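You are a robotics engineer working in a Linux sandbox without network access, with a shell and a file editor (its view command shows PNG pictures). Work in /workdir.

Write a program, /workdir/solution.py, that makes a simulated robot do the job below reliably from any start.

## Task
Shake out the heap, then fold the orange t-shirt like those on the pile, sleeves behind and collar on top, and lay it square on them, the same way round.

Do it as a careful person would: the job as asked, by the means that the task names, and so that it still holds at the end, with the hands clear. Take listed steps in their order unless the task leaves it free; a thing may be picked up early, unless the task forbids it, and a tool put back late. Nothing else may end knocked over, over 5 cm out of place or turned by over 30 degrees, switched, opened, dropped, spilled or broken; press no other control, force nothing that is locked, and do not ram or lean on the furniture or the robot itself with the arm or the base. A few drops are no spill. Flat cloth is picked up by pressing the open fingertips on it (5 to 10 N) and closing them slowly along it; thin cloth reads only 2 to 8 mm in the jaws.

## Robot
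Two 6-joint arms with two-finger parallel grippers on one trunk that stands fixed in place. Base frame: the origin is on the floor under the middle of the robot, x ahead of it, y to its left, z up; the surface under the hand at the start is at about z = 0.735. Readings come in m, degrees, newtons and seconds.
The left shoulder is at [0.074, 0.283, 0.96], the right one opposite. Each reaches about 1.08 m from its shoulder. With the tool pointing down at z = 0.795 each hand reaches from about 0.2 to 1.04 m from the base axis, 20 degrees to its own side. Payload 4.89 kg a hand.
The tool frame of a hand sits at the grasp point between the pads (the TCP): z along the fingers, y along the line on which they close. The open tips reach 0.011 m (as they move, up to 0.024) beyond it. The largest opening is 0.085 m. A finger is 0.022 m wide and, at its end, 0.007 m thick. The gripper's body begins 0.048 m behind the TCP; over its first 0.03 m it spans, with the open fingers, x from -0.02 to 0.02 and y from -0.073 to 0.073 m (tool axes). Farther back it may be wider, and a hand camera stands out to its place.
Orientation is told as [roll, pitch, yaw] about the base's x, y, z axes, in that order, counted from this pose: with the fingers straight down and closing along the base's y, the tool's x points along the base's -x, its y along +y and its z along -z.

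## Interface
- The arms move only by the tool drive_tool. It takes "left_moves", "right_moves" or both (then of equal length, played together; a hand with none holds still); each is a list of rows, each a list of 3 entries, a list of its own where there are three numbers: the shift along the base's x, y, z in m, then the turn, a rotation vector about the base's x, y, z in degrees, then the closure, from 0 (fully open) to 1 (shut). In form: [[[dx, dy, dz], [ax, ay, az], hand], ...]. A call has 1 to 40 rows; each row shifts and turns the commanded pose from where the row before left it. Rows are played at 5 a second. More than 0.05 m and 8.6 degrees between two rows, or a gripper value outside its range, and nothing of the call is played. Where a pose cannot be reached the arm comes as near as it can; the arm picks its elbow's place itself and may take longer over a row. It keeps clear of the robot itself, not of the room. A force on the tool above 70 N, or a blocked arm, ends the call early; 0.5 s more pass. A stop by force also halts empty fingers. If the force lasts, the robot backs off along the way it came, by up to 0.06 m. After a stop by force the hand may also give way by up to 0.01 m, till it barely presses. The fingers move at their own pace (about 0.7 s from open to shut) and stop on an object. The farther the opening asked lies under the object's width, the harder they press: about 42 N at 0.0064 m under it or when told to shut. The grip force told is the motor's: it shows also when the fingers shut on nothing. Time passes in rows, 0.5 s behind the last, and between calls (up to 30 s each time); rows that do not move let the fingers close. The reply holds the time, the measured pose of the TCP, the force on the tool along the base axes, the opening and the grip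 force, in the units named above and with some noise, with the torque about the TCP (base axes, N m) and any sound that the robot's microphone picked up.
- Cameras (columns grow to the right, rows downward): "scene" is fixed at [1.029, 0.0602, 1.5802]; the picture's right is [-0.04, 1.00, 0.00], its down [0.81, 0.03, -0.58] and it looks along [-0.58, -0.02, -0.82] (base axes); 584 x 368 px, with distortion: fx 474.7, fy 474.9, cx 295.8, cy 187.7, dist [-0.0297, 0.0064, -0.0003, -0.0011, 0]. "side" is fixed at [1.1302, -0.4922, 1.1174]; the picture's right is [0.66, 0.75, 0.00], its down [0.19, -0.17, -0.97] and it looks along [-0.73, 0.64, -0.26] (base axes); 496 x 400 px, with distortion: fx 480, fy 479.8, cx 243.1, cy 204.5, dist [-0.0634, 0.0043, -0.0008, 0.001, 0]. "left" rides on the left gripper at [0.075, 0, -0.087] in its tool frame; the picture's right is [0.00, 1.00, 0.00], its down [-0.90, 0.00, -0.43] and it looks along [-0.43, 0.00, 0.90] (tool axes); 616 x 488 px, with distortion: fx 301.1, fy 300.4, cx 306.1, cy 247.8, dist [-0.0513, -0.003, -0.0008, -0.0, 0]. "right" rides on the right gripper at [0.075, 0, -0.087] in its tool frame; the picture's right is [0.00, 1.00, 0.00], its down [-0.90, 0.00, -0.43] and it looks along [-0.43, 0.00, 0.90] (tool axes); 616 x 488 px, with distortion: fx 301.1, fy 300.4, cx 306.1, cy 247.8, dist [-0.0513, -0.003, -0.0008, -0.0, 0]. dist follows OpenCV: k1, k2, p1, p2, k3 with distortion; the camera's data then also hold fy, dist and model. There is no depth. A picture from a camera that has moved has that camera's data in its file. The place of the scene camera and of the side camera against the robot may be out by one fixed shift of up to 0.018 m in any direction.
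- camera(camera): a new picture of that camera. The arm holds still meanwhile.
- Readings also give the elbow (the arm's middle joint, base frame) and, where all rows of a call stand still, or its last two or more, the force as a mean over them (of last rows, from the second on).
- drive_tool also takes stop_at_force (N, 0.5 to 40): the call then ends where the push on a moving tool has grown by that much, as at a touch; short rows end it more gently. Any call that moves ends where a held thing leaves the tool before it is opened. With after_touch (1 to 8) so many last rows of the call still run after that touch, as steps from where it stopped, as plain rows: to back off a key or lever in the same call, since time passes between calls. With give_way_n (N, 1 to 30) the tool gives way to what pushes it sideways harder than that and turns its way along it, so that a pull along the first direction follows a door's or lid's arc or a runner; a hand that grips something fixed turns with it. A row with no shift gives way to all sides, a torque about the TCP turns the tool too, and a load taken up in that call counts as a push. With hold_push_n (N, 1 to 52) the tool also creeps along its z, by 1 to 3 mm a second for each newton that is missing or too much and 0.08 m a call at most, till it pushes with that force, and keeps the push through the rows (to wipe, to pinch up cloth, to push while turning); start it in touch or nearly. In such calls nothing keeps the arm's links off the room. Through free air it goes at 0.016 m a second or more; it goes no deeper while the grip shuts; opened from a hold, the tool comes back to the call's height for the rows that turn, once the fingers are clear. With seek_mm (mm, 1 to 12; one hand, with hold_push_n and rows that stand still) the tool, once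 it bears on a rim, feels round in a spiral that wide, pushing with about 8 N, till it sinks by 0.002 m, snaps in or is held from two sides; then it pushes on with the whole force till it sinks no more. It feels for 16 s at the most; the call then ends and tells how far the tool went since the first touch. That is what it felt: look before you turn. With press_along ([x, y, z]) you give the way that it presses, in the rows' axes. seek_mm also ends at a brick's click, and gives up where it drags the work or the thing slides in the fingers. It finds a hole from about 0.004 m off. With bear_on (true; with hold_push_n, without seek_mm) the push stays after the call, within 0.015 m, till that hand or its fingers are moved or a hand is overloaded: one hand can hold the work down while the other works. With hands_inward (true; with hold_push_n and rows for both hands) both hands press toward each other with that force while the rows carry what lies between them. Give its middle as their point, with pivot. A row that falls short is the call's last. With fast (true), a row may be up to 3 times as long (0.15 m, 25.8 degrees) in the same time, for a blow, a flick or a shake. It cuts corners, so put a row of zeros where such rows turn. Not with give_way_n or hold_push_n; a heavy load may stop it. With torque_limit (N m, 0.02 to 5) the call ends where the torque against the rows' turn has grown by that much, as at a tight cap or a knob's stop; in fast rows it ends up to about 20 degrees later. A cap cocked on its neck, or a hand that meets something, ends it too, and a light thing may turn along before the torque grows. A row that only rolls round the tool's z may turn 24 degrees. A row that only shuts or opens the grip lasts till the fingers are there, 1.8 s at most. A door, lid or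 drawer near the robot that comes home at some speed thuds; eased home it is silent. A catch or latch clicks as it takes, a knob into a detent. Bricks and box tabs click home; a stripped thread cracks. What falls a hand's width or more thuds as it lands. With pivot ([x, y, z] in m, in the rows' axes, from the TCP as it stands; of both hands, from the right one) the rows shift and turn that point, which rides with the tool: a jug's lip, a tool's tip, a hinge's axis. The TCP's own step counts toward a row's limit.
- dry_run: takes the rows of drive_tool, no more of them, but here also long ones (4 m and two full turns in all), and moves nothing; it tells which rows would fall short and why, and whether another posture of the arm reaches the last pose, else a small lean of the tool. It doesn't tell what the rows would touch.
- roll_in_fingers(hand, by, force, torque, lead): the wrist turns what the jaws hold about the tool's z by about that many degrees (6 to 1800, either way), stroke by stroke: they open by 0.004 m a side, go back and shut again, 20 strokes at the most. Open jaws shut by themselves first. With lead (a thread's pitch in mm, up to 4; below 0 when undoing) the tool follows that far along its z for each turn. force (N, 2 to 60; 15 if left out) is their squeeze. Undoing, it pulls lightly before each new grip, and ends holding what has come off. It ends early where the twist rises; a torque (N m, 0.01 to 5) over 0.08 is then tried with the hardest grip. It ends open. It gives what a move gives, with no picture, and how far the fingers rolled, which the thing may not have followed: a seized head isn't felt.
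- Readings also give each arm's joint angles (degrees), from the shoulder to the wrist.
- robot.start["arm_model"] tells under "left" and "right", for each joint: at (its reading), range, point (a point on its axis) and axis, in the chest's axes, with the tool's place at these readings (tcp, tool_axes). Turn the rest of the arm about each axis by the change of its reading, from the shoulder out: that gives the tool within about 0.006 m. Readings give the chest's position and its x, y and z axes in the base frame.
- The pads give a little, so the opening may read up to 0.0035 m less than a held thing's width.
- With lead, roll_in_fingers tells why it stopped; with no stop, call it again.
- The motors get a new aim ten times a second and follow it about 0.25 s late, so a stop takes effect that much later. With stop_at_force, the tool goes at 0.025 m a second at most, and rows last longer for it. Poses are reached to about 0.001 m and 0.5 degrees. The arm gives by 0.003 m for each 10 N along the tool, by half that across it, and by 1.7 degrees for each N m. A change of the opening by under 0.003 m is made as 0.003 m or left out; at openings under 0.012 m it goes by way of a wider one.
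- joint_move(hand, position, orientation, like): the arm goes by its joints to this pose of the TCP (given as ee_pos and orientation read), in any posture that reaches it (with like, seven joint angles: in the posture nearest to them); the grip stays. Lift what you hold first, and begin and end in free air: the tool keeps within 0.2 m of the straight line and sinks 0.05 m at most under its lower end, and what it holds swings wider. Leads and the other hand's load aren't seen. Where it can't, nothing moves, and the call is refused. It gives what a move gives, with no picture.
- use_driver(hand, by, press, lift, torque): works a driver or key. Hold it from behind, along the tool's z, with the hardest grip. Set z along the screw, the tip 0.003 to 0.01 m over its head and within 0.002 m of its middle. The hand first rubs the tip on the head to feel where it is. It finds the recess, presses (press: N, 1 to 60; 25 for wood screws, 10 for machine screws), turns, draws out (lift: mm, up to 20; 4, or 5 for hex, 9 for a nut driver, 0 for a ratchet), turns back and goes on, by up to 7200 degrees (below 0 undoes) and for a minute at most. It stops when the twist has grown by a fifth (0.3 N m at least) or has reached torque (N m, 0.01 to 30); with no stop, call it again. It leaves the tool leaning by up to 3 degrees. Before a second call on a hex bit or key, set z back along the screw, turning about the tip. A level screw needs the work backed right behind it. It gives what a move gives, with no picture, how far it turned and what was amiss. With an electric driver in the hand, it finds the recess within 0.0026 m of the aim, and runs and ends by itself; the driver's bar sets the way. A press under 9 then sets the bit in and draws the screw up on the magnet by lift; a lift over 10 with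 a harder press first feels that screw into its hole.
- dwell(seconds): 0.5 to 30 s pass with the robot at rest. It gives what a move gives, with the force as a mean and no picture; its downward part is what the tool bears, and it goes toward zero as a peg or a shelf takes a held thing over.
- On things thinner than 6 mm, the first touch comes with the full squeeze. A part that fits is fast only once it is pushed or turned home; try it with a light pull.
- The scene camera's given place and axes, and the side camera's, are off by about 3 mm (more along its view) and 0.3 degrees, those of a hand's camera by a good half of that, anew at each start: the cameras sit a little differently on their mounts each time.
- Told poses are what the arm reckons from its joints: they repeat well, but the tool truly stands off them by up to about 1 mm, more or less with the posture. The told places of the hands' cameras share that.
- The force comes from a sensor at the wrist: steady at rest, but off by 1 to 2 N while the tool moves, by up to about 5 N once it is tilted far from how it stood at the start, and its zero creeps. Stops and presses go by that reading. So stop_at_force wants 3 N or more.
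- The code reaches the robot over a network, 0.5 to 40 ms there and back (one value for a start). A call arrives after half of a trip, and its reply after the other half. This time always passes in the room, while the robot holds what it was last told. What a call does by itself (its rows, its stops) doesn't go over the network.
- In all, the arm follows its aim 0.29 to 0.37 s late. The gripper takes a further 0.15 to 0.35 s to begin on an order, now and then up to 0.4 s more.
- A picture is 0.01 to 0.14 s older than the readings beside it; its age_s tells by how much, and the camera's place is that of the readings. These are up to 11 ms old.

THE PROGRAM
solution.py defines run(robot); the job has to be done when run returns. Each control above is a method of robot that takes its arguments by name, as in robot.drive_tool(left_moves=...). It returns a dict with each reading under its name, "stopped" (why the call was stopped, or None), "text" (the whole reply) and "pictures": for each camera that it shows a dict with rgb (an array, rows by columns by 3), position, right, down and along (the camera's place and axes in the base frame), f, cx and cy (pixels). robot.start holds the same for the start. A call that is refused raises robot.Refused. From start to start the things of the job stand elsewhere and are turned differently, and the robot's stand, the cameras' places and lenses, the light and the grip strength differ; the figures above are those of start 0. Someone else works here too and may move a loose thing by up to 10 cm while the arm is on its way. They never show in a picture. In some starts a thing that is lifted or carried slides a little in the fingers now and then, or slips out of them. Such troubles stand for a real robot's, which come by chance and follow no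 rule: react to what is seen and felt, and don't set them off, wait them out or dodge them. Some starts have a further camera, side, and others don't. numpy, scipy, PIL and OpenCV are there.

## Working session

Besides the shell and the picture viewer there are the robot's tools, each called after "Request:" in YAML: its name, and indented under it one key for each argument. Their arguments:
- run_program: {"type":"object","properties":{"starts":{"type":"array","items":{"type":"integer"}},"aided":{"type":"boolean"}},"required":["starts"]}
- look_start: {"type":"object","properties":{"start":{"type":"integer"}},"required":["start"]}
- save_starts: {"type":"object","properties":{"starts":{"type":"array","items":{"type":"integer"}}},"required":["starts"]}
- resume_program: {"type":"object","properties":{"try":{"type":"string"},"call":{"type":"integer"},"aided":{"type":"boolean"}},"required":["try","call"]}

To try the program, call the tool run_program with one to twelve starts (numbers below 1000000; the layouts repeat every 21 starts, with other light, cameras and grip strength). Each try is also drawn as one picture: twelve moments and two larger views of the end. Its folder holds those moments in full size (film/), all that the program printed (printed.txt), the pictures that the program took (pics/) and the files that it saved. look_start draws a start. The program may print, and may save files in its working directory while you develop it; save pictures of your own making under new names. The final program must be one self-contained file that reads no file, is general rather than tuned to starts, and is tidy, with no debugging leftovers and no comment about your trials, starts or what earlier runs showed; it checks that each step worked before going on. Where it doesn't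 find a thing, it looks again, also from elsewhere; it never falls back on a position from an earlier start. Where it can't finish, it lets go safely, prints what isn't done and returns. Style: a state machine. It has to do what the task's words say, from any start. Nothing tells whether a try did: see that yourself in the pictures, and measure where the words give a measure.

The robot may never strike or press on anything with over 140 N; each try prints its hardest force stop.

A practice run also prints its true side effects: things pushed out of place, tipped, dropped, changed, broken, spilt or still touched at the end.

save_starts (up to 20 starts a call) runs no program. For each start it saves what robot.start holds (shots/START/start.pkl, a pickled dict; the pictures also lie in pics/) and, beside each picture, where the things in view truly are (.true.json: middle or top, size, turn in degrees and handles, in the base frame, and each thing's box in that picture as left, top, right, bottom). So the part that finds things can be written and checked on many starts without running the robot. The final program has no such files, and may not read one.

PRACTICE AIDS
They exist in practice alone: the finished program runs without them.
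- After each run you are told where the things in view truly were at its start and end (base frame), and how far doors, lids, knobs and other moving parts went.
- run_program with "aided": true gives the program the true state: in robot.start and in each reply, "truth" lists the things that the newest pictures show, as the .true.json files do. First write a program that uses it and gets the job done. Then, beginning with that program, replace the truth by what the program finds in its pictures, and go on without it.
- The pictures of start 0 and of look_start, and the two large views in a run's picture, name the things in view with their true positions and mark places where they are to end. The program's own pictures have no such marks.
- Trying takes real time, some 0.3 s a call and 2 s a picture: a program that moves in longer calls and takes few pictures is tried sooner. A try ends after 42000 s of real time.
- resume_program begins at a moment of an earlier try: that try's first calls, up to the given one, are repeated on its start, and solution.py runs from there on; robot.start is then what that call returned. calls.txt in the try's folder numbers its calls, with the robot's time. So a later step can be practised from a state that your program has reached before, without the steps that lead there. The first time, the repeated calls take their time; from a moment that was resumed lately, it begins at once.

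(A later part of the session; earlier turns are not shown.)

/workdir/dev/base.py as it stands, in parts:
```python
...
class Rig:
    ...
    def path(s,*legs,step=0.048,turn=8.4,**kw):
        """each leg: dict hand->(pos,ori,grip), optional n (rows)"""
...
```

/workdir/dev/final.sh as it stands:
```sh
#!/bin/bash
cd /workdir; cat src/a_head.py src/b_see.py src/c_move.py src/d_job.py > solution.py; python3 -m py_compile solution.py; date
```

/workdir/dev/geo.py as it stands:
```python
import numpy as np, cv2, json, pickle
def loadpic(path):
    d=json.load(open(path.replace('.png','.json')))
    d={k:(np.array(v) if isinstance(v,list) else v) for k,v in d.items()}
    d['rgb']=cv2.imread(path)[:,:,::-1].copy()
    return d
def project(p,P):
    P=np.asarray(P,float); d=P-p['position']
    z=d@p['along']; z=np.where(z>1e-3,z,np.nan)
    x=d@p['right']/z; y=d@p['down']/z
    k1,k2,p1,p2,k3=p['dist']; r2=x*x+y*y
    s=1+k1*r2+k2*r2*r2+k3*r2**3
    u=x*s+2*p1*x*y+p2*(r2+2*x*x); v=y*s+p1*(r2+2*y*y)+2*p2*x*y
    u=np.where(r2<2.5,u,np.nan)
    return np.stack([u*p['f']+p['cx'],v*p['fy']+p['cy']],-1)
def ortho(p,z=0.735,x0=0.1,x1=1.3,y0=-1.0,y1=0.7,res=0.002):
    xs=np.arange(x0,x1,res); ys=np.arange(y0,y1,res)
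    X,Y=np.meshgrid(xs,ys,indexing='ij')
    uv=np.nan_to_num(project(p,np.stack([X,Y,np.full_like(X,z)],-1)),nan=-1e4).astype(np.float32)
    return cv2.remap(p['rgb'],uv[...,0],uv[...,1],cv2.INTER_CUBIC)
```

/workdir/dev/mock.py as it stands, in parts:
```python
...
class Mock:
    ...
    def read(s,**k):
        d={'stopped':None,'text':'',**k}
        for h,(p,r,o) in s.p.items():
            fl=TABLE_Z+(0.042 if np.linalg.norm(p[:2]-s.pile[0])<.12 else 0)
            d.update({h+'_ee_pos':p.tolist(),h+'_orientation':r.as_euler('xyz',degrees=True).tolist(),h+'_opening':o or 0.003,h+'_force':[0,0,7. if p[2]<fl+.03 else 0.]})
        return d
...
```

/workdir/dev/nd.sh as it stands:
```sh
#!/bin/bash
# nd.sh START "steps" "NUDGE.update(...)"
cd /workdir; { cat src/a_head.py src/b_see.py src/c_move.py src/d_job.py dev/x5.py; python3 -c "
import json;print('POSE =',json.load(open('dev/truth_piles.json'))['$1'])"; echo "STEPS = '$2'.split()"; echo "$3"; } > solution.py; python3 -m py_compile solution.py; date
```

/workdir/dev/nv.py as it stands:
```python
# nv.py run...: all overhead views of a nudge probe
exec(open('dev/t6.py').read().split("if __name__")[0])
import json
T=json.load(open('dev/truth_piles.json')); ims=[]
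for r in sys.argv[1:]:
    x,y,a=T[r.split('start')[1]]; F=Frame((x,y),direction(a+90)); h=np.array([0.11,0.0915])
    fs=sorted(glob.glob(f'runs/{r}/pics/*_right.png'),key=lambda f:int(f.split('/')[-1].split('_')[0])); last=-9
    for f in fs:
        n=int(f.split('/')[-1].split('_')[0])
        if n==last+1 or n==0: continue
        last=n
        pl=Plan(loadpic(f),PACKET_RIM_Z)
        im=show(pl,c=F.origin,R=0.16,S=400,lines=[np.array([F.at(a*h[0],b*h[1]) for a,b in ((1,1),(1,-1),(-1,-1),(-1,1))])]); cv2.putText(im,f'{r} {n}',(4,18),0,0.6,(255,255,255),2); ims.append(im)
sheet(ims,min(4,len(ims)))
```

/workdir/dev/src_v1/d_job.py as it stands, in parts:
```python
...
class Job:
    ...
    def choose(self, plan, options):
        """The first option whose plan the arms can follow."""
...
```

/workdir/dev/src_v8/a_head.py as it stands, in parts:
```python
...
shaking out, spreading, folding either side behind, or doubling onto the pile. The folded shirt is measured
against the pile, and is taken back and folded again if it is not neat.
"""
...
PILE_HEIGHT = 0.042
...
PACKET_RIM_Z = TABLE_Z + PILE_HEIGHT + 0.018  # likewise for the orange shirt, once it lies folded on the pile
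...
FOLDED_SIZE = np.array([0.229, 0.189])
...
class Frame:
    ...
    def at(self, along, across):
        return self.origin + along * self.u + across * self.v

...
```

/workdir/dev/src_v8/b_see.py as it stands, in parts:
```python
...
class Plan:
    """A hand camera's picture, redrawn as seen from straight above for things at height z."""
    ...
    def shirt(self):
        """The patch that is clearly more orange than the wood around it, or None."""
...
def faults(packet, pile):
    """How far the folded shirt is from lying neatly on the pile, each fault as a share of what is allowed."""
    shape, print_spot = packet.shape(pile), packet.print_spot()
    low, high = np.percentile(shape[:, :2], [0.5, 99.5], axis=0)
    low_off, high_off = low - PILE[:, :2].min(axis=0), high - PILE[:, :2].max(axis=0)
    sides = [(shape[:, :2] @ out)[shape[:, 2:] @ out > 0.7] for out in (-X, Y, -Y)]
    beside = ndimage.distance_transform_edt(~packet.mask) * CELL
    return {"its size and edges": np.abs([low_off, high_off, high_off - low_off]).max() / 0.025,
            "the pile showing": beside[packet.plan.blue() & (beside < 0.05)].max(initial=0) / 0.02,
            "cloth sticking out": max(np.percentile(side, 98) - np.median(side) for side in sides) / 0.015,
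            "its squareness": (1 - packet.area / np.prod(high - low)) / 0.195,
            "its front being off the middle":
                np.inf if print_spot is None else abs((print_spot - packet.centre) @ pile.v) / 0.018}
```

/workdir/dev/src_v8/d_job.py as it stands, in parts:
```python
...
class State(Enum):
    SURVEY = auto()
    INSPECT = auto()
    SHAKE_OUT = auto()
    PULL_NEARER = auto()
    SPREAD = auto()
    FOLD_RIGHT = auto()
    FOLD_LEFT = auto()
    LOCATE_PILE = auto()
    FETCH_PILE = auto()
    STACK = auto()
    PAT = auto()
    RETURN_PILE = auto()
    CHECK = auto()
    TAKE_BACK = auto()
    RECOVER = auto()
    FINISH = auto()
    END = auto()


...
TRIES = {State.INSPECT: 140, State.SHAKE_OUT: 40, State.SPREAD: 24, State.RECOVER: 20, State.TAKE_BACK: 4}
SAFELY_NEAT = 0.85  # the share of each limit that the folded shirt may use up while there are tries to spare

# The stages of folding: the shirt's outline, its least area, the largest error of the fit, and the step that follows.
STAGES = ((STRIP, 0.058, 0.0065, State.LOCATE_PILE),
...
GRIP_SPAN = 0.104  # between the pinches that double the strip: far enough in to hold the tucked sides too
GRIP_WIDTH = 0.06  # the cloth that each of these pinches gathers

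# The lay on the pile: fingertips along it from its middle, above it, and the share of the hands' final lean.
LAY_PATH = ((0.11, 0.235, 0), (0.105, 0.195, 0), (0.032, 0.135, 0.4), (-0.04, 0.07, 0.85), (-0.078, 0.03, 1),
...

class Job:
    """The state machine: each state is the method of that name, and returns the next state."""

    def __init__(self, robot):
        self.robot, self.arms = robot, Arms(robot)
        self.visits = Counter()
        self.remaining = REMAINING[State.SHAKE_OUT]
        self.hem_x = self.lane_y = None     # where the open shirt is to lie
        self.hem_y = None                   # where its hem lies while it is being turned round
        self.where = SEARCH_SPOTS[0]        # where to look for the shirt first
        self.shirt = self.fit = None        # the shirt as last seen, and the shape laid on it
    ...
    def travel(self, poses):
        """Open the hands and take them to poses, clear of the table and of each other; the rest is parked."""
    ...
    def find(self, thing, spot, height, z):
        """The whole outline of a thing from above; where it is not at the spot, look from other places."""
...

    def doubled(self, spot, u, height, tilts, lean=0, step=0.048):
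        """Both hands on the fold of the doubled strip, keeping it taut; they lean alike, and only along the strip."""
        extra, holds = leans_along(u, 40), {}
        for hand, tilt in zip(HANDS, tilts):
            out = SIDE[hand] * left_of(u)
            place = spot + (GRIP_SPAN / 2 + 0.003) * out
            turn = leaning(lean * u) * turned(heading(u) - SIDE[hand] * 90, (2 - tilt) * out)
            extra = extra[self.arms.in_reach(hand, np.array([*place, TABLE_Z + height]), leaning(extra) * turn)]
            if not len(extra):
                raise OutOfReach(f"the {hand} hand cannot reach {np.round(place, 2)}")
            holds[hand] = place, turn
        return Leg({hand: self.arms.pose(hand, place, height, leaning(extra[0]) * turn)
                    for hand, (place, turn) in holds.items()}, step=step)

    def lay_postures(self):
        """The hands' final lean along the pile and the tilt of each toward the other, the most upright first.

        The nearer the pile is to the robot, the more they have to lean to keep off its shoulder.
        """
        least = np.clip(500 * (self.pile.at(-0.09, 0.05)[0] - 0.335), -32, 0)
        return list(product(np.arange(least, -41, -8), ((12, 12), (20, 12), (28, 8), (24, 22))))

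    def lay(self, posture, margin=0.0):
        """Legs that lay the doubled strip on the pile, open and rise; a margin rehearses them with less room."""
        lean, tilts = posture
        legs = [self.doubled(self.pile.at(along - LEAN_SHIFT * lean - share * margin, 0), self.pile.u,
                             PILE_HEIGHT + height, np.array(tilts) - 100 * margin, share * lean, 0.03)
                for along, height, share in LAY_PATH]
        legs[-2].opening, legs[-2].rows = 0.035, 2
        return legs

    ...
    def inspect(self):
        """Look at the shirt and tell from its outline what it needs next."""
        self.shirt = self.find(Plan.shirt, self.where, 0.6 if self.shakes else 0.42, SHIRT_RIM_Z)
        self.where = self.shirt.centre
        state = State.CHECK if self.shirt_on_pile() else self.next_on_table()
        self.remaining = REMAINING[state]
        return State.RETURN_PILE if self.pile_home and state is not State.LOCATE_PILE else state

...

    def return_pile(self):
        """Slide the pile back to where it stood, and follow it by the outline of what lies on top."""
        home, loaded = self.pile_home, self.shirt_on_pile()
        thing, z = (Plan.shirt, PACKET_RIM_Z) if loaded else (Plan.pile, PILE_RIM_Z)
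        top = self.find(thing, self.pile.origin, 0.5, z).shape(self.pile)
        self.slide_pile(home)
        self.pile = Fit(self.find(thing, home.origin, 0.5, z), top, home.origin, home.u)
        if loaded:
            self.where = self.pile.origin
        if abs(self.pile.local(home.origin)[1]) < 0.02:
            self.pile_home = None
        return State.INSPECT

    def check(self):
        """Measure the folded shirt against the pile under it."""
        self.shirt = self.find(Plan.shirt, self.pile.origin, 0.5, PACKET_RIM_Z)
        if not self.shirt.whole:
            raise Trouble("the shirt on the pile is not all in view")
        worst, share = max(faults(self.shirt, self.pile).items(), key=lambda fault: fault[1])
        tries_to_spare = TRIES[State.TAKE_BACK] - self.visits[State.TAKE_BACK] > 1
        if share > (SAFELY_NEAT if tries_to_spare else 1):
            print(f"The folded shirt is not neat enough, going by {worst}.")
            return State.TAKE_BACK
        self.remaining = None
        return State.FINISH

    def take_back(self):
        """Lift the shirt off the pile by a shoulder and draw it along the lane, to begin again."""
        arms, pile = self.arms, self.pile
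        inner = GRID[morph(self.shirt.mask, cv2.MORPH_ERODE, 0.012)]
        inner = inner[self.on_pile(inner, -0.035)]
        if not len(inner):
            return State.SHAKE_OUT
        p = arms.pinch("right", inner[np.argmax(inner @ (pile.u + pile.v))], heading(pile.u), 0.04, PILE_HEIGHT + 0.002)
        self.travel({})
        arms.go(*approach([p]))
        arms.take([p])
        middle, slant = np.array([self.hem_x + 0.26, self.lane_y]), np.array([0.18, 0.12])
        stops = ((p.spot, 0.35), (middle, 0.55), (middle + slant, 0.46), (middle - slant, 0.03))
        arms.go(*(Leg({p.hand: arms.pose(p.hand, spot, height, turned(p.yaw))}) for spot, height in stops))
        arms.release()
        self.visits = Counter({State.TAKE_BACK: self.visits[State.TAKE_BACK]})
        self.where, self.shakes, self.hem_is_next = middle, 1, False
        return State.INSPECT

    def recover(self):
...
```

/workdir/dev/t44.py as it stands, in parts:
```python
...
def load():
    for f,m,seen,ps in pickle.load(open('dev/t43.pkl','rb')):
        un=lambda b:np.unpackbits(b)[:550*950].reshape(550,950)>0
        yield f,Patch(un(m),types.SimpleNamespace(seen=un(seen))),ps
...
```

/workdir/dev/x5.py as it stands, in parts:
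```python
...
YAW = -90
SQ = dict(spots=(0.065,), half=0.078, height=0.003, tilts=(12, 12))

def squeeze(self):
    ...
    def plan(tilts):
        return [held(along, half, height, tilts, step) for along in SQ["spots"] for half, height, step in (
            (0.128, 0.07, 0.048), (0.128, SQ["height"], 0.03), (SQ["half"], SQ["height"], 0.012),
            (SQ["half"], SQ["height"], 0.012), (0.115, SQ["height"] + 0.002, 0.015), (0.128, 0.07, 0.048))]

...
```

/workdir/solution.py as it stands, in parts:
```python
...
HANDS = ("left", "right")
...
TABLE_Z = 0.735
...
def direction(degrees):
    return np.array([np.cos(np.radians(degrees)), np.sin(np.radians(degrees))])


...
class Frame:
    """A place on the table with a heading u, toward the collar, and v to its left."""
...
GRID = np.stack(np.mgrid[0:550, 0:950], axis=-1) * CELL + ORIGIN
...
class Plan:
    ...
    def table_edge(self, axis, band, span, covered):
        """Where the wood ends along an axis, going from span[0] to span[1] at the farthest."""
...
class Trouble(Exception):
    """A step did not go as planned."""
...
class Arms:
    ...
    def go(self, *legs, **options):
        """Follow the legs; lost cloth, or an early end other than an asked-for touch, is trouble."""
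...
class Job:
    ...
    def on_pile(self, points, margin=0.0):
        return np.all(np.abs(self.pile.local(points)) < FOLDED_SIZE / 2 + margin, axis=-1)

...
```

Request:
resume_program:
  try: "049_start12614"
  call: 88
  aided: true

```text
start 12614: the program ran to its end; ended at 168 s after 20 calls; force stops 0; side effects: none; picture: runs/053_start12614/film.png
truly, at the start (base frame, m): orange t-shirt middle [0.587, 0.037, 0.767], its own corners (two of the hem, then the upper outer ends) [[0.593, 0.116, 0.736], [0.591, 0.043, 0.736], [0.482, 0.001, 0.736], [0.671, 0.08, 0.736]], the middle of its top edge [0.553, -0.043, 0.74], 21% lying open; folded blue t-shirt middle [0.411, -0.433, 0.766], turned -122.0 degrees; folded grey t-shirt middle [0.407, -0.433, 0.745], turned -124.0 degrees
truly, at the end (base frame, m): orange t-shirt middle [0.403, -0.438, 0.788], its own corners (two of the hem, then the upper outer ends) [[0.522, -0.44, 0.785], [0.409, -0.564, 0.756], [0.452, -0.445, 0.781], [0.431, -0.472, 0.79]], the middle of its top edge [0.507, -0.483, 0.778], 29% lying open; folded blue t-shirt middle [0.411, -0.433, 0.766], turned -122.0 degrees; folded grey t-shirt middle [0.407, -0.433, 0.745], turned -124.0 degrees
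before [233. 209.] [(82, 94), (104, 114)] [1.11 0.   0.76 0.91 0.91]
    {'top_z': 0.81}
tilts (4, 4)
squeeze [233. 202.] [(81, 86), (104, 114)] [0.97 0.   0.7  0.81 0.94]
    {'top_z': 0.811}
tilts (4, 4)
squeeze [233. 201.] [(81, 86), (104, 115)] [1.   0.   0.76 0.82 0.95]
    {'top_z': 0.811}
```

```bash
cd /workdir; python3 dev/nv.py 052_start12605 053_start12614
```

```text
(no output)
```

View /workdir/dev/o.png

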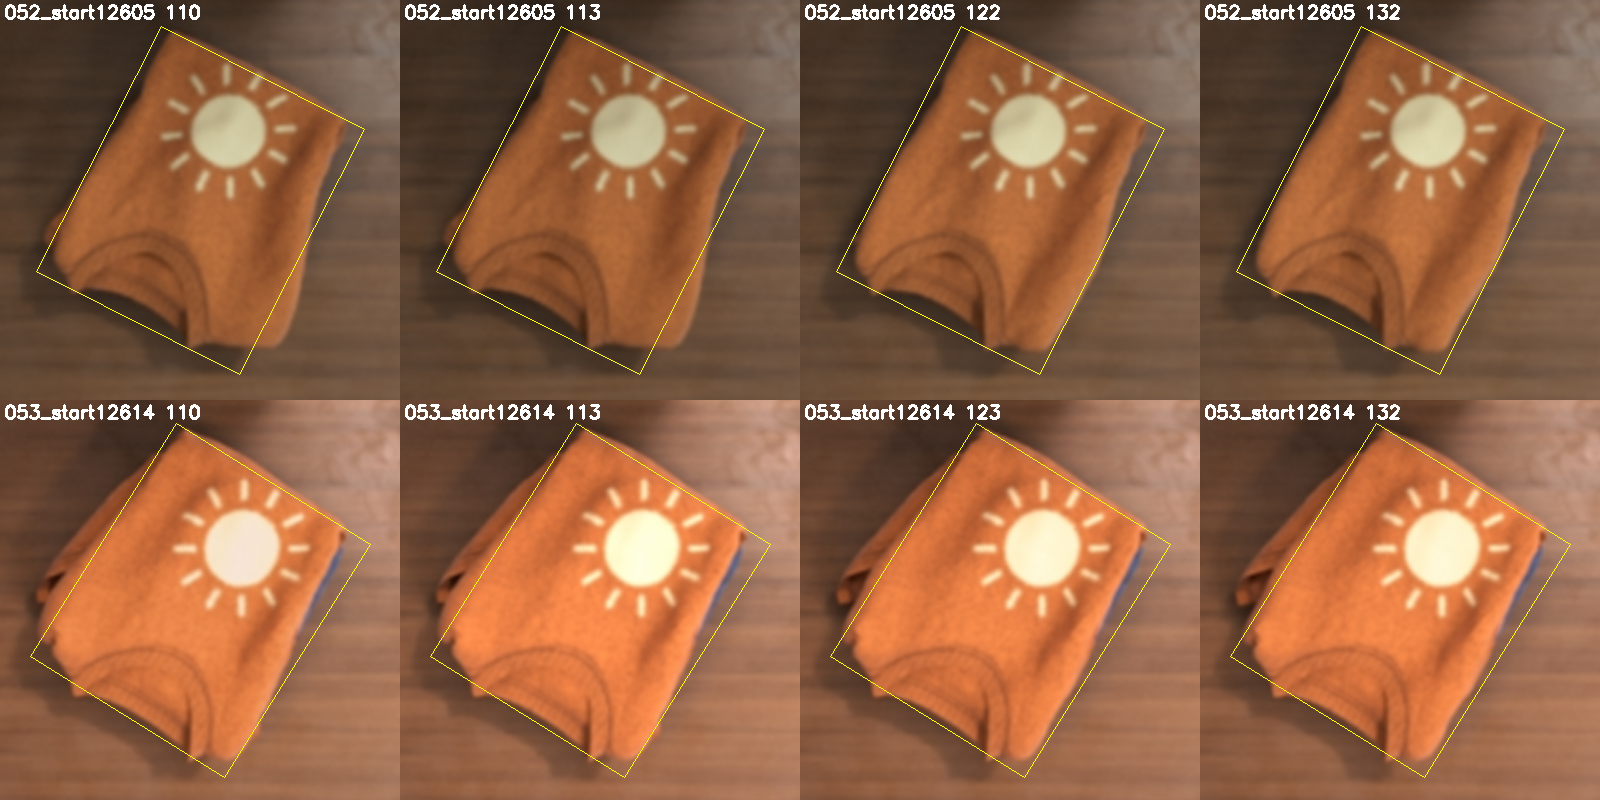

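```bash
cd /workdir && python3 - <<'E'
s=open('dev/x5.py').read()
s=s.replace('''(0.128, 0.07, 0.048), (0.128, SQ["height"], 0.03), (SQ["half"], SQ["height"], 0.012),''','''(0.135, 0.07, 0.048), (0.135, SQ["low"], 0.03), (0.104, SQ["low"], 0.02), (0.098, SQ["height"], 0.012), (SQ["half"], SQ["height"], 0.012),''')
s=s.replace('height=0.003, tilts','height=0.003, low=0.003, tilts')
open('dev/x5.py','w').write(s)
E
dev/nd.sh 12614 "squeeze pat" "SQ.update(tilts=(12,12), spots=(0.035,0.07), half=0.075, low=-0.026)"
```

```text
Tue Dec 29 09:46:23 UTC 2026
```

Request:
resume_program:
  try: "049_start12614"
  call: 88
  aided: true

```text
start 12614: the program ran to its end; ended at 181 s after 22 calls; force stops 0; side effects: none; picture: runs/054_start12614/film.png
truly, at the start (base frame, m): orange t-shirt middle [0.587, 0.037, 0.767], its own corners (two of the hem, then the upper outer ends) [[0.593, 0.116, 0.736], [0.591, 0.043, 0.736], [0.482, 0.001, 0.736], [0.671, 0.08, 0.736]], the middle of its top edge [0.553, -0.043, 0.74], 21% lying open; folded blue t-shirt middle [0.411, -0.433, 0.766], turned -122.0 degrees; folded grey t-shirt middle [0.407, -0.433, 0.745], turned -124.0 degrees
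truly, at the end (base frame, m): orange t-shirt middle [0.404, -0.436, 0.789], its own corners (two of the hem, then the upper outer ends) [[0.522, -0.437, 0.781], [0.411, -0.542, 0.777], [0.452, -0.445, 0.781], [0.432, -0.471, 0.79]], the middle of its top edge [0.509, -0.483, 0.778], 28% lying open; folded blue t-shirt middle [0.411, -0.432, 0.766], turned -122.0 degrees; folded grey t-shirt middle [0.407, -0.433, 0.745], turned -124.0 degrees
before [233. 210.] [(81, 95), (104, 114)] [1.15 0.   0.9  0.94 0.9 ]
    {'top_z': 0.81}
tilts (12, 12)
squeeze [231. 192.] [(80, 87), (96, 104)] [0.57 0.   0.55 0.74 0.81]
    {'top_z': 0.822}
pat [233. 195.] [(81, 89), (96, 105)] [0.6  0.   0.58 0.78 0.82]
    {'top_z': 0.821}
```

```bash
cd /workdir && dev/nd.sh 12605 "squeeze pat" "SQ.update(tilts=(12,12), spots=(0.035,0.07), half=0.075, low=-0.012)"
```

```text
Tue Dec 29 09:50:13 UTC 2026
```

Request:
resume_program:
  try: "049_start12605"
  call: 87
  aided: true

```text
start 12605: the program ran to its end; ended at 183 s after 22 calls; force stops 0; side effects: none; picture: runs/055_start12605/film.png
truly, at the start (base frame, m): orange t-shirt middle [0.621, -0.002, 0.767], its own corners (two of the hem, then the upper outer ends) [[0.599, 0.074, 0.736], [0.623, 0.005, 0.736], [0.535, -0.072, 0.736], [0.684, 0.068, 0.736]], the middle of its top edge [0.617, -0.089, 0.74], 21% lying open; folded blue t-shirt middle [0.441, -0.456, 0.766], turned -117.0 degrees; folded grey t-shirt middle [0.438, -0.456, 0.745], turned -118.0 degrees
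truly, at the end (base frame, m): orange t-shirt middle [0.437, -0.45, 0.789], its own corners (two of the hem, then the upper outer ends) [[0.541, -0.462, 0.786], [0.501, -0.55, 0.783], [0.468, -0.478, 0.802], [0.487, -0.48, 0.782]], the middle of its top edge [0.527, -0.507, 0.778], 27% lying open; folded blue t-shirt middle [0.441, -0.456, 0.766], turned -117.0 degrees; folded grey t-shirt middle [0.438, -0.456, 0.745], turned -118.0 degrees
before [225. 208.] [(89, 108), (86, 99)] [1.08 0.   1.26 0.97 0.35]
    {'top_z': 0.812}
tilts (12, 12)
squeeze [226. 193.] [(91, 106), (84, 87)] [0.63 0.   0.96 0.76 0.38]
    {'top_z': 0.814}
pat [226. 194.] [(90, 104), (85, 90)] [0.56 0.   0.93 0.74 0.37]
    {'top_z': 0.813}
```

```bash
cd /workdir; python3 dev/nv.py 054_start12614 055_start12605
```

```text
(no output)
```

View /workdir/dev/o.png

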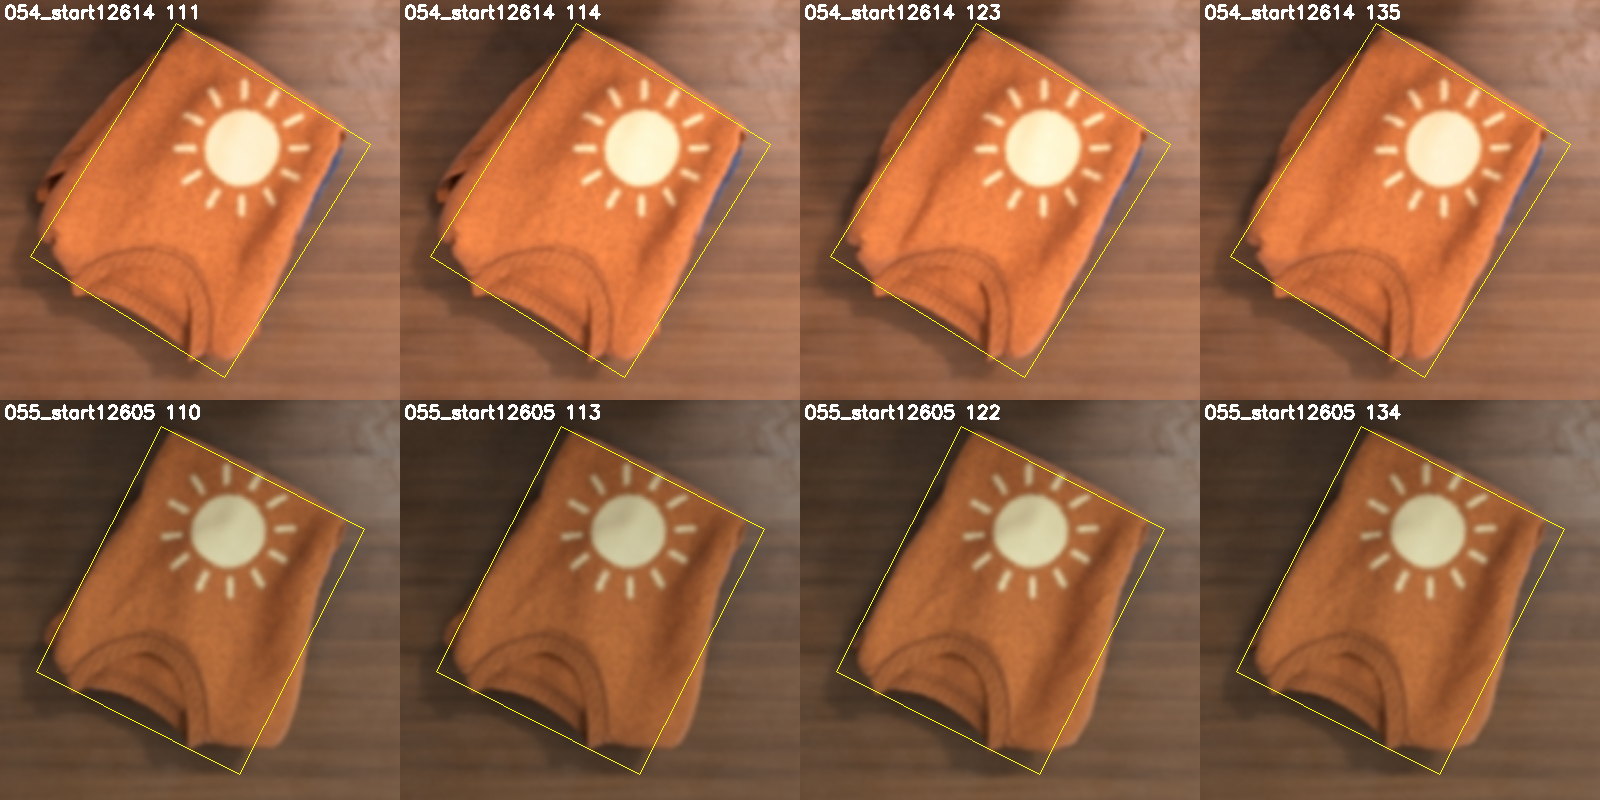

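```bash
cd /workdir && python3 - <<'E'
p='src/d_job.py'; s=open(p).read()
def rep(a,b,n=1):
    global s
    assert s.count(a)==n,(a,s.count(a)); s=s.replace(a,b)
rep('''    RETURN_PILE = auto()
    CHECK = auto()
''','''    CHECK = auto()
    SQUARE_UP = auto()
    RETURN_PILE = auto()
''')
rep('''SAFELY_NEAT = 0.85  # the share of each limit that the folded shirt may use up while there are tries to spare
''','''SAFELY_NEAT = 0.85  # the share of each limit that the folded shirt may use up while there are tries to spare
SQUARE_UP_ABOVE = (0.75, SAFELY_NEAT)  # the shares that call for squaring it up, a first and a second time
''')
rep('''GRIP_WIDTH = 0.06  # the cloth that each of these pinches gathers
''','''GRIP_WIDTH = 0.06  # the cloth that each of these pinches gathers
TILTS = ((12, 12), (20, 12), (28, 8), (24, 22))  # of the left and the right hand toward each other, over the pile
''')
rep('''

class Job:''','''
# The nudges that square the shoulders: places along the pile; then fingertips across it, above it, and the longest row.
NUDGE_SPOTS = (0.075, 0.045)
NUDGE_PATH = ((0.135, 0.08, 0.048), (0.135, 0.003, 0.03), (0.085, 0.003, 0.012), (0.085, 0.003, 0.012),
              (0.122, 0.005, 0.015), (0.135, 0.08, 0.048))


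class Job:''')
rep('''    def doubled(self, spot, u, height, tilts, lean=0, step=0.048):
        """Both hands on the fold of the doubled strip, keeping it taut; they lean alike, and only along the strip."""''',
'''    def abreast(self, spot, u, height, tilts, lean=0, across=GRIP_SPAN / 2 + 0.003, **leg):
        """A hand on either side of a spot, by default keeping the doubled strip taut; they lean alike along `u`."""''')
rep("place = spot + (GRIP_SPAN / 2 + 0.003) * out","place = spot + across * out")
rep("for hand, (place, turn) in holds.items()}, step=step)","for hand, (place, turn) in holds.items()}, **leg)")
rep("((12, 12), (20, 12), (28, 8), (24, 22))))\n","TILTS))\n")
rep("share * lean, 0.03)","share * lean, step=0.03)")
s=s.replace("self.doubled(","self.abreast(")
rep('''        return State.RETURN_PILE if self.pile_home and state is not State.LOCATE_PILE else state''',
'''        return State.RETURN_PILE if self.pile_home and state not in (State.LOCATE_PILE, State.CHECK) else state''')
i=s.index("    def return_pile(self):"); j=s.index("    def check(self):"); k=s.index("    def take_back(self):")
ret=s[i:j]
chk='''    def check(self):
        """Measure the folded shirt against the pile under it."""
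        self.shirt = self.find(Plan.shirt, self.pile.origin, 0.5, PACKET_RIM_Z)
        if not self.shirt.whole:
            raise Trouble("the shirt on the pile is not all in view")
        worst, share = max(faults(self.shirt, self.pile).items(), key=lambda fault: fault[1])
        squarings = self.visits[State.SQUARE_UP]
        if squarings < len(SQUARE_UP_ABOVE) and SQUARE_UP_ABOVE[squarings] < share < 2:
            return State.SQUARE_UP
        if self.pile_home:
            return State.RETURN_PILE
        tries_to_spare = TRIES[State.TAKE_BACK] - self.visits[State.TAKE_BACK] > 1
        if share > (SAFELY_NEAT if tries_to_spare else 1):
            print(f"The folded shirt is not neat enough, going by {worst}.")
            return State.TAKE_BACK
        self.remaining = None
        return State.FINISH

    def square_up(self):
        """Nudge the folded shirt's sides in, from both at once, with shut fingers that just clear the pile."""
        pile, arms = self.pile, self.arms

        def nudges(tilts):
            return [self.abreast(pile.at(along, 0), pile.u, PILE_HEIGHT + height, tilts, 0, across, opening=0, step=step)
                    for along in NUDGE_SPOTS for across, height, step in NUDGE_PATH]

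        self.travel({})
        with suppress(OutOfReach):
            arms.go(*nudges(arms.choose(nudges, ((4, 4), *TILTS))))
        return State.CHECK

'''
s=s[:i]+chk+ret+s[k:]
open(p,'w').write(s)
p='src/b_see.py'; s=open(p).read()
rep('''    beside = ndimage''','''    lines = np.minimum([np.median(side) for side in sides], FOLDED_SIZE[[0, 1, 1]] / 2)
    beside = ndimage''')
rep("max(np.percentile(side, 98) - np.median(side) for side in sides) / 0.015","max([np.percentile(side, 98) for side in sides] - lines) / 0.015")
open(p,'w').write(s)
p='src/a_head.py'; s=open(p).read()
rep("against the pile, and is taken back and folded again if it is not neat.","against the pile and squared up; if it is still not neat, it is taken back and folded again.")
open(p,'w').write(s)
E
dev/final.sh; awk 'length>120 {print FNR": "length}' solution.py; python3 dev/meas.py $(cd runs; ls -d 049_*) | cut -c1-20,95-; cat dev/mock.py
```

```text
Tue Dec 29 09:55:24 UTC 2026
1153: 121
049_start12603 size .] {'its size and': 0.67, 'the pile sho': 0.0, 'cloth sticki': 0.37, 'its squarene': 0.64, 'its front be': 0.4}
049_start12605 size 'its size and': 0.34, 'the pile sho': 0.0, 'cloth sticki': 0.88, 'its squarene': 0.76, 'its front be': 0.0}
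049_start12607 size  -15.] {'its size and': 0.59, 'the pile sho': 0.0, 'cloth sticki': 0.82, 'its squarene': 0.75, 'its front be': 0.15}
049_start12608 size -8.] {'its size and': 0.46, 'the pile sho': 0.5, 'cloth sticki': 0.67, 'its squarene': 0.65, 'its front be': 0.1}
049_start12609 size  {'its size and': 0.75, 'the pile sho': 0.0, 'cloth sticki': 0.82, 'its squarene': 0.74, 'its front be': 0.15}
049_start12610 size .] {'its size and': 0.3, 'the pile sho': 0.0, 'cloth sticki': 0.43, 'its squarene': 0.64, 'its front be': 0.44}
049_start12611 size 'its size and': 0.45, 'the pile sho': 0.0, 'cloth sticki': 0.73, 'its squarene': 0.87, 'its front be': 0.67}
049_start12612 size 10.] {'its size and': 0.56, 'the pile sho': 0.0, 'cloth sticki': 0.83, 'its squarene': 0.69, 'its front be': 0.37}
049_start12613 size  {'its size and': 0.68, 'the pile sho': 0.0, 'cloth sticki': 0.61, 'its squarene': 0.8, 'its front be': 0.46}
049_start12614 size -3.] {'its size and': 0.78, 'the pile sho': 0.0, 'cloth sticki': 0.99, 'its squarene': 0.77, 'its front be': 0.3}
049_start12616 size .  2.] {'its size and': 0.4, 'the pile sho': 0.0, 'cloth sticki': 0.38, 'its squarene': 0.63, 'its front be': 0.09}
049_start12620 size  {'its size and': 0.54, 'the pile sho': 0.0, 'cloth sticki': 0.76, 'its squarene': 0.68, 'its front be': 0.04}
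import sys,json,glob,os,traceback
src=''.join(open(f'src/{n}.py').read() for n in ('a_head','b_see','c_move','d_job'))
V='-v' in sys.argv
def note(*a):
    if V: print('   ',*[round(float(x),4) if isinstance(x,(float,np.floating)) else x for x in a])
exec(compile(src,'solution.py','exec')); np.set_printoptions(precision=3,suppress=True)
PILE_Z=TABLE_Z+PILE_HEIGHT; PILE_TOP=PILE_RIM_Z
exec(open('dev/piles.py').read())
EDGES={0:(.28,-.71),1:(.23,-.71),2:(.19,-.714),3:(.29,-.66),4:(.24,-.756),5:(.19,-.714),6:(.19,-.706),7:(.385,-.958),8:(.29,-.61),9:(.285,-.66)}
def poly(shape,o,u): return o+shape[:,:2]@np.vstack([u,left_of(u)])
class Mock:
    class Refused(Exception): pass
    def __init__(s,k):
        _,x,y,a=PILES[k]; s.pile=[np.array([x,y]),direction(a)]; s.near,s.wall=EDGES.get(k,(max(.19,x-.24),y-.27))
        T=[]
        for f in glob.glob(f'shots/{k}/pics/*.true.json'):
            t=json.load(open(f)); T+= t if isinstance(t,list) else t['things']
        o=[x for x in T if 'orange' in x['name']][0]; a,b=[np.array(c[:2]) for c in o['own_corners'][2:]]
        s.heap(a,b)
        s.p={'left':[np.array([.69,.35,1.03]),Rotation.identity(),OPEN],'right':[np.array([.55,-.28,1.08]),Rotation.identity(),OPEN]}
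        s.start=s.read(); s.t=0; s.z=TABLE_Z; s.calls=0
    def heap(s,a,b):
        m=(a+b)/2; v=left_of(unit(b-a)); s.shirt=np.array([a,m+.085*v+.3*(a-m),m+.085*v+.3*(b-m),b,m-.085*v+.3*(b-m),m-.085*v+.3*(a-m)]); s.sun=None
    def read(s,**k):
        d={'stopped':None,'text':'',**k}
        for h,(p,r,o) in s.p.items():
            fl=TABLE_Z+(0.042 if np.linalg.norm(p[:2]-s.pile[0])<.12 else 0)
            d.update({h+'_ee_pos':p.tolist(),h+'_orientation':r.as_euler('xyz',degrees=True).tolist(),h+'_opening':o or 0.003,h+'_force':[0,0,7. if p[2]<fl+.03 else 0.]})
        return d
    def dry_run(s,**k):
        for m in k.values():
            assert len(m)<=40
            if sum(np.linalg.norm(r[0]) for r in m)>4 or sum(np.linalg.norm(r[1]) for r in m)>720: raise s.Refused('dry too long')
        return {'text':'ok'}
    def drive_tool(s,fast=False,stop_at_force=None,**k):
        n={len(m) for m in k.values()}; assert len(n)==1 and 1<=max(n)<=40; s.t+=max(n)*.2+.5; s.calls+=1
        for i in range(max(n)):
            for h,m in k.items():
                d,a,c=m[i]; f=3 if fast else 1; assert np.linalg.norm(d)<=.05*f and np.linalg.norm(a)<=8.6*f and 0<=c<=1; json.dumps(m)
                p=s.p[h[:-6]]; p[0]=p[0]+d; p[1]=Rotation.from_rotvec(a,degrees=True)*p[1]; p[2]=(1-c)*OPEN
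                assert p[0][2]>TABLE_Z+.015
            if stop_at_force and s.p['left'][0][1]-s.p['right'][0][1]>.49: return s.read(stopped='force')
        return s.read()
    def camera(s,camera):
        p,r,_=s.p[camera]; R=r.as_matrix()@np.diag([-1,1,-1]); c=dict(position=p+R@[.075,0,-.087],right=R@[0,1,0],down=R@unit([-.9,0,-.43]),along=R@unit([-.43,0,.9]),f=301.,cx=306.,cy=247.)
        im=np.full((488,616,3),150,np.uint8)
        def fill(P,z,col):
            P=np.vstack([np.linspace(a,b,12) for a,b in zip(P,np.roll(P,-1,0))]) if len(P)<20 else P
            d=np.c_[P,np.full(len(P),z)]-c['position']; w=np.maximum(d@c['along'],.01)
            cv2.fillPoly(im,[np.round(16*np.c_[d@c['right']/w*301+306,d@c['down']/w*301+247]).astype(np.int32)],col,cv2.LINE_AA,4)
        fill(np.array([[s.near,s.wall],[s.near+.8,s.wall],[s.near+.8,s.wall+1.2],[s.near,s.wall+1.2]]),TABLE_Z,(135,100,75))
        fill(poly(PILE,*s.pile),PILE_TOP,(70,100,160))
        if s.shirt is not None: fill(s.shirt,s.z+.004,(205,120,62))
        if s.sun is not None: fill(s.sun+.031*direction(np.arange(0,360,15)).T,s.z+.004,(230,220,170))
        return s.read(pictures={camera:{**c,'rgb':im}})
def test(k):
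    m=Mock(k); job=Job(m); seq=[]
    def wrap(name,after):
        f=getattr(job,name)
        def g(*a):
            seq.append(name); r=f(*a); after(r,*a); return r
        setattr(job,name,g)
    def lie(shape,dy=0):
        o=np.array([job.hem_x+.44,job.lane_y+dy]); m.shirt=poly(shape,o,X); m.sun=o-.165*X
    def shaken(r):
        if r is State.INSPECT: x=max(job.hem_x,.38)+.05; m.shirt=np.array([(x,-.16),(x+.2,-.16),(x+.26,-.23),(x+.26,.23),(x+.2,.16),(x,.16)])+[0,job.lane_y]
    def pulled(r): t=job.arms.tip('right')[:2]; a=job.corners_to_shake_by()[1]; m.heap(a,t)
    def stacked(r):
        if r is State.FETCH_PILE: return
        m.z=PILE_Z+.014; m.shirt=poly(PILE*1.03,*m.pile); m.sun=m.pile[0]-.05*m.pile[1]
    def slid(r,goal):
        m.pile=[goal.origin,goal.u]
        if m.z>PILE_Z: stacked(None)
    wrap('shake_out',shaken); wrap('pull_nearer',pulled); wrap('spread',lambda r:lie(FLAT)); wrap('fold_right',lambda r:lie(HALF_FOLDED,-.04)); wrap('fold_left',lambda r:lie(STRIP,-.02)); wrap('stack',stacked); wrap('slide_pile',slid)
    job.run(); print(k,round(m.t),m.calls,' '.join(seq))
for k in [int(a) for a in sys.argv[1:] if a!='-v'] or range(20):
    try: test(k)
    except Exception: print(k,traceback.format_exc()[-700:])
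```

```bash
cd /workdir && python3 - <<'E'
p='src/d_job.py'; s=open(p).read()
a='''            return [self.abreast(pile.at(along, 0), pile.u, PILE_HEIGHT + height, tilts, 0, across, opening=0, step=step)
                    for along in NUDGE_SPOTS for across, height, step in NUDGE_PATH]
'''
b='''            return [self.abreast(pile.at(along, 0), pile.u, PILE_HEIGHT + above, tilts, 0, across, opening=0, step=step)
                    for along in NUDGE_SPOTS for across, above, step in NUDGE_PATH]
'''
assert a in s; open(p,'w').write(s.replace(a,b))
E
dev/final.sh; awk 'length>120 {print FNR": "length}' solution.py
cat > dev/t61.py <<'E'
import json,sys
exec(open('solution.py').read())
T=json.load(open('dev/truth_piles.json')); by={}
for k,v in T.items(): by[int(k)%21]=v
by[7]=[0.60,-0.36,-75]
class R: start={h+k:v for h in HANDS for k,v in (('_ee_pos',[.5,0,1]),('_orientation',[0,0,0]),('_opening',.085))}
for k in sorted(by):
    x,y,a=by[k]; job=Job(R); pile=Frame((x,y),direction(a+90)); job.arms.wall_y=y-0.235; res=[]
    for tilts in ((4,4),*TILTS):
        try:
            L=[job.abreast(pile.at(al,0),pile.u,PILE_HEIGHT+ab,tilts,0,ac) for al in NUDGE_SPOTS for ac,ab,st in NUDGE_PATH]
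            le=[round(float(np.degrees(np.arcsin(l.poses['left'][1].apply([0,0,-1])[:2]@pile.u)))) for l in L]
            res.append((tilts,min(le),max(le)))
        except OutOfReach as e: res.append((tilts,str(e)[4:9]))
    print(k,by[k],res)
E
python3 dev/t61.py
```

```text
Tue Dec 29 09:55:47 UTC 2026
0 [0.527, -0.364, -86] [((4, 4), 'right'), ((12, 12), 'right'), ((20, 12), 'right'), ((28, 8), 'right'), ((24, 22), 'right')]
1 [0.414, -0.33, -68] [((4, 4), 'right'), ((12, 12), 'right'), ((20, 12), 'right'), ((28, 8), 'right'), ((24, 22), 'right')]
2 [0.358, -0.414, -82] [((4, 4), 'right'), ((12, 12), 'right'), ((20, 12), 'right'), ((28, 8), 'right'), ((24, 22), 'right')]
3 [0.452, -0.362, -85] [((4, 4), 'right'), ((12, 12), 'right'), ((20, 12), 'right'), ((28, 8), 'right'), ((24, 22), 'right')]
4 [0.433, -0.364, -73] [((4, 4), 'right'), ((12, 12), 'right'), ((20, 12), 'right'), ((28, 8), 'right'), ((24, 22), 'right')]
5 [0.441, -0.456, -117] [((4, 4), 'right'), ((12, 12), 'right'), ((20, 12), 'right'), ((28, 8), 'right'), ((24, 22), 'right')]
6 [0.371, -0.345, -74] [((4, 4), 'right'), ((12, 12), 'right'), ((20, 12), 'right'), ((28, 8), 'right'), ((24, 22), 'right')]
7 [0.6, -0.36, -75] [((4, 4), 'right'), ((12, 12), 'right'), ((20, 12), 'right'), ((28, 8), 'right'), ((24, 22), 'right')]
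8 [0.534, -0.224, -77] [((4, 4), 'right'), ((12, 12), 'right'), ((20, 12), 'right'), ((28, 8), 'right'), ((24, 22), 'right')]
9 [0.527, -0.263, -101] [((4, 4), 'right'), ((12, 12), 'right'), ((20, 12), 'right'), ((28, 8), 'right'), ((24, 22), 'right')]
10 [0.616, -0.439, -84] [((4, 4), 'right'), ((12, 12), 'right'), ((20, 12), 'right'), ((28, 8), 'right'), ((24, 22), 'right')]
11 [0.409, -0.495, -66] [((4, 4), -10, 0), ((12, 12), 'right'), ((20, 12), 'right'), ((28, 8), -32, 0), ((24, 22), 'right')]
12 [0.439, -0.522, -65] [((4, 4), 'left '), ((12, 12), 'right'), ((20, 12), 'right'), ((28, 8), -23, 0), ((24, 22), 'right')]
13 [0.418, -0.387, -66] [((4, 4), 'right'), ((12, 12), 'right'), ((20, 12), 'right'), ((28, 8), 'right'), ((24, 22), 'right')]
14 [0.411, -0.433, -122] [((4, 4), 'right'), ((12, 12), 'right'), ((20, 12), 'right'), ((28, 8), 'right'), ((24, 22), 'right')]
15 [0.509, -0.371, -101] [((4, 4), 'right'), ((12, 12), 'right'), ((20, 12), 'right'), ((28, 8), 'right'), ((24, 22), 'right')]
16 [0.383, -0.368, -57] [((4, 4), -22, 0), ((12, 12), 'right'), ((20, 12), 'right'), ((28, 8), -28, -2), ((24, 22), 'right')]
17 [0.346, -0.361, -94] [((4, 4), 'right'), ((12, 12), 'right'), ((20, 12), 'right'), ((28, 8), 'right'), ((24, 22), 'right')]
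18 [0.488, -0.445, -81] [((4, 4), 'right'), ((12, 12), 'right'), ((20, 12), 'right'), ((28, 8), 'right'), ((24, 22), 'right')]
19 [0.451, -0.432, -83] [((4, 4), 'right'), ((12, 12), 'right'), ((20, 12), 'right'), ((28, 8), 'right'), ((24, 22), 'right')]
20 [0.515, -0.377, -89] [((4, 4), 'right'), ((12, 12), 'right'), ((20, 12), 'right'), ((28, 8), 'right'), ((24, 22), 'right')]
```

```bash
cd /workdir && cat > dev/t61.py <<'E'
import json,sys,glob
sys.path.insert(0,'dev')
from geo import loadpic
exec(open('solution.py').read())
T=json.load(open('dev/truth_piles.json')); by={}
for k,v in T.items():
    r=glob.glob(f'runs/04[69]_start{k}')
    if r: by[int(k)%21]=v,r[0]
class R: start={h+k:v for h in HANDS for k,v in (('_ee_pos',[.5,0,1]),('_orientation',[0,0,0]),('_opening',.085))}
W={}
for k in sorted(by):
    (x,y,a),r=by[k]; job=Job(R); job.pile=pile=Frame((x,y),direction(a+90)); res=[]
    right=Plan(loadpic(r+'/pics/004_right.png'),TABLE_Z); s=right.shirt()
    cov=np.any(([s.mask] if s else [])+[job.on_pile(GRID,0.03)],axis=0)
    job.arms.wall_y=W[k]=float(right.table_edge(1,(0.4,0.7),(y-0.12,-1.08),cov))
    if k==7: pile=Frame((0.60,-0.38),direction(15))
    for tilts in eval(sys.argv[1]):
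        try:
            L=[job.abreast(pile.at(al,0),pile.u,PILE_HEIGHT+ab,tilts,0,ac) for al in NUDGE_SPOTS for ac,ab,st in NUDGE_PATH]
            le=[round(float(np.degrees(np.arcsin(l.poses['left'][1].apply([0,0,-1])[:2]@pile.u)))) for l in L]
            res.append((tilts,min(le),max(le)))
        except OutOfReach as e: res.append((tilts,str(e)[4:9]))
    print(k,by[k][0],round(y-W[k],3),res)
json.dump(W,open('dev/walls.json','w'))
E
python3 dev/t61.py "((4,4),*TILTS)"
```

```text
0 [0.527, -0.364, -86] 0.35 [((4, 4), 0, 0), ((12, 12), 0, 0), ((20, 12), 0, 0), ((28, 8), 0, 0), ((24, 22), 'right')]
1 [0.414, -0.33, -68] 0.386 [((4, 4), 0, 0), ((12, 12), 0, 0), ((20, 12), 0, 0), ((28, 8), 0, 0), ((24, 22), 0, 0)]
2 [0.358, -0.414, -82] 0.3 [((4, 4), 0, 0), ((12, 12), 0, 0), ((20, 12), 0, 0), ((28, 8), 0, 0), ((24, 22), 'right')]
3 [0.452, -0.362, -85] 0.304 [((4, 4), 0, 0), ((12, 12), 0, 35), ((20, 12), 0, 34), ((28, 8), 0, 18), ((24, 22), 'right')]
4 [0.433, -0.364, -73] 0.398 [((4, 4), 0, 0), ((12, 12), 0, 0), ((20, 12), 0, 0), ((28, 8), 0, 0), ((24, 22), 0, 0)]
5 [0.441, -0.456, -117] 0.256 [((4, 4), 2, 14), ((12, 12), 2, 29), ((20, 12), 0, 28), ((28, 8), 0, 18), ((24, 22), 'right')]
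6 [0.371, -0.345, -74] 0.364 [((4, 4), 0, 0), ((12, 12), 0, 0), ((20, 12), 0, 0), ((28, 8), 0, 0), ((24, 22), 0, 0)]
7 [0.591, -0.693, -104] 0.266 [((4, 4), 0, 0), ((12, 12), 0, 0), ((20, 12), 0, 0), ((28, 8), 0, 0), ((24, 22), 0, 0)]
8 [0.534, -0.224, -77] 0.386 [((4, 4), 0, 0), ((12, 12), 0, 0), ((20, 12), 0, 0), ((28, 8), 0, 0), ((24, 22), -24, 0)]
9 [0.527, -0.263, -101] 0.398 [((4, 4), 0, 0), ((12, 12), 0, 0), ((20, 12), 0, 0), ((28, 8), 0, 0), ((24, 22), 0, 4)]
10 [0.616, -0.439, -84] 0.324 [((4, 4), 6, 36), ((12, 12), 0, 31), ((20, 12), 0, 30), ((28, 8), 0, 0), ((24, 22), 'right')]
11 [0.409, -0.495, -66] 0.264 [((4, 4), 0, 0), ((12, 12), -10, 0), ((20, 12), -10, 0), ((28, 8), 0, 0), ((24, 22), 'right')]
12 [0.439, -0.522, -65] 0.336 [((4, 4), 'left '), ((12, 12), 0, 0), ((20, 12), 0, 0), ((28, 8), 0, 0), ((24, 22), 0, 0)]
13 [0.418, -0.387, -66] 0.374 [((4, 4), 0, 0), ((12, 12), 0, 0), ((20, 12), 0, 0), ((28, 8), 0, 0), ((24, 22), 0, 0)]
14 [0.411, -0.433, -122] 0.282 [((4, 4), 0, 8), ((12, 12), 0, 4), ((20, 12), 0, 0), ((28, 8), 0, 0), ((24, 22), 0, 15)]
15 [0.509, -0.371, -101] 0.384 [((4, 4), 0, 0), ((12, 12), 0, 0), ((20, 12), 0, 0), ((28, 8), 0, 0), ((24, 22), 0, 0)]
16 [0.383, -0.368, -57] 0.29 [((4, 4), 0, 0), ((12, 12), 0, 0), ((20, 12), 0, 0), ((28, 8), 0, 0), ((24, 22), -24, 0)]
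17 [0.346, -0.361, -94] 0.302 [((4, 4), 0, 0), ((12, 12), 0, 4), ((20, 12), 0, 4), ((28, 8), 0, 0), ((24, 22), 'right')]
18 [0.488, -0.445, -81] 0.266 [((4, 4), 'right'), ((12, 12), 'right'), ((20, 12), 'right'), ((28, 8), 'right'), ((24, 22), 'right')]
19 [0.451, -0.432, -83] 0.278 [((4, 4), 0, 2), ((12, 12), 'right'), ((20, 12), 'right'), ((28, 8), 0, 23), ((24, 22), 'right')]
20 [0.515, -0.377, -89] 0.334 [((4, 4), 0, 0), ((12, 12), 0, 2), ((20, 12), 0, 2), ((28, 8), 0, 0), ((24, 22), 'right')]
```

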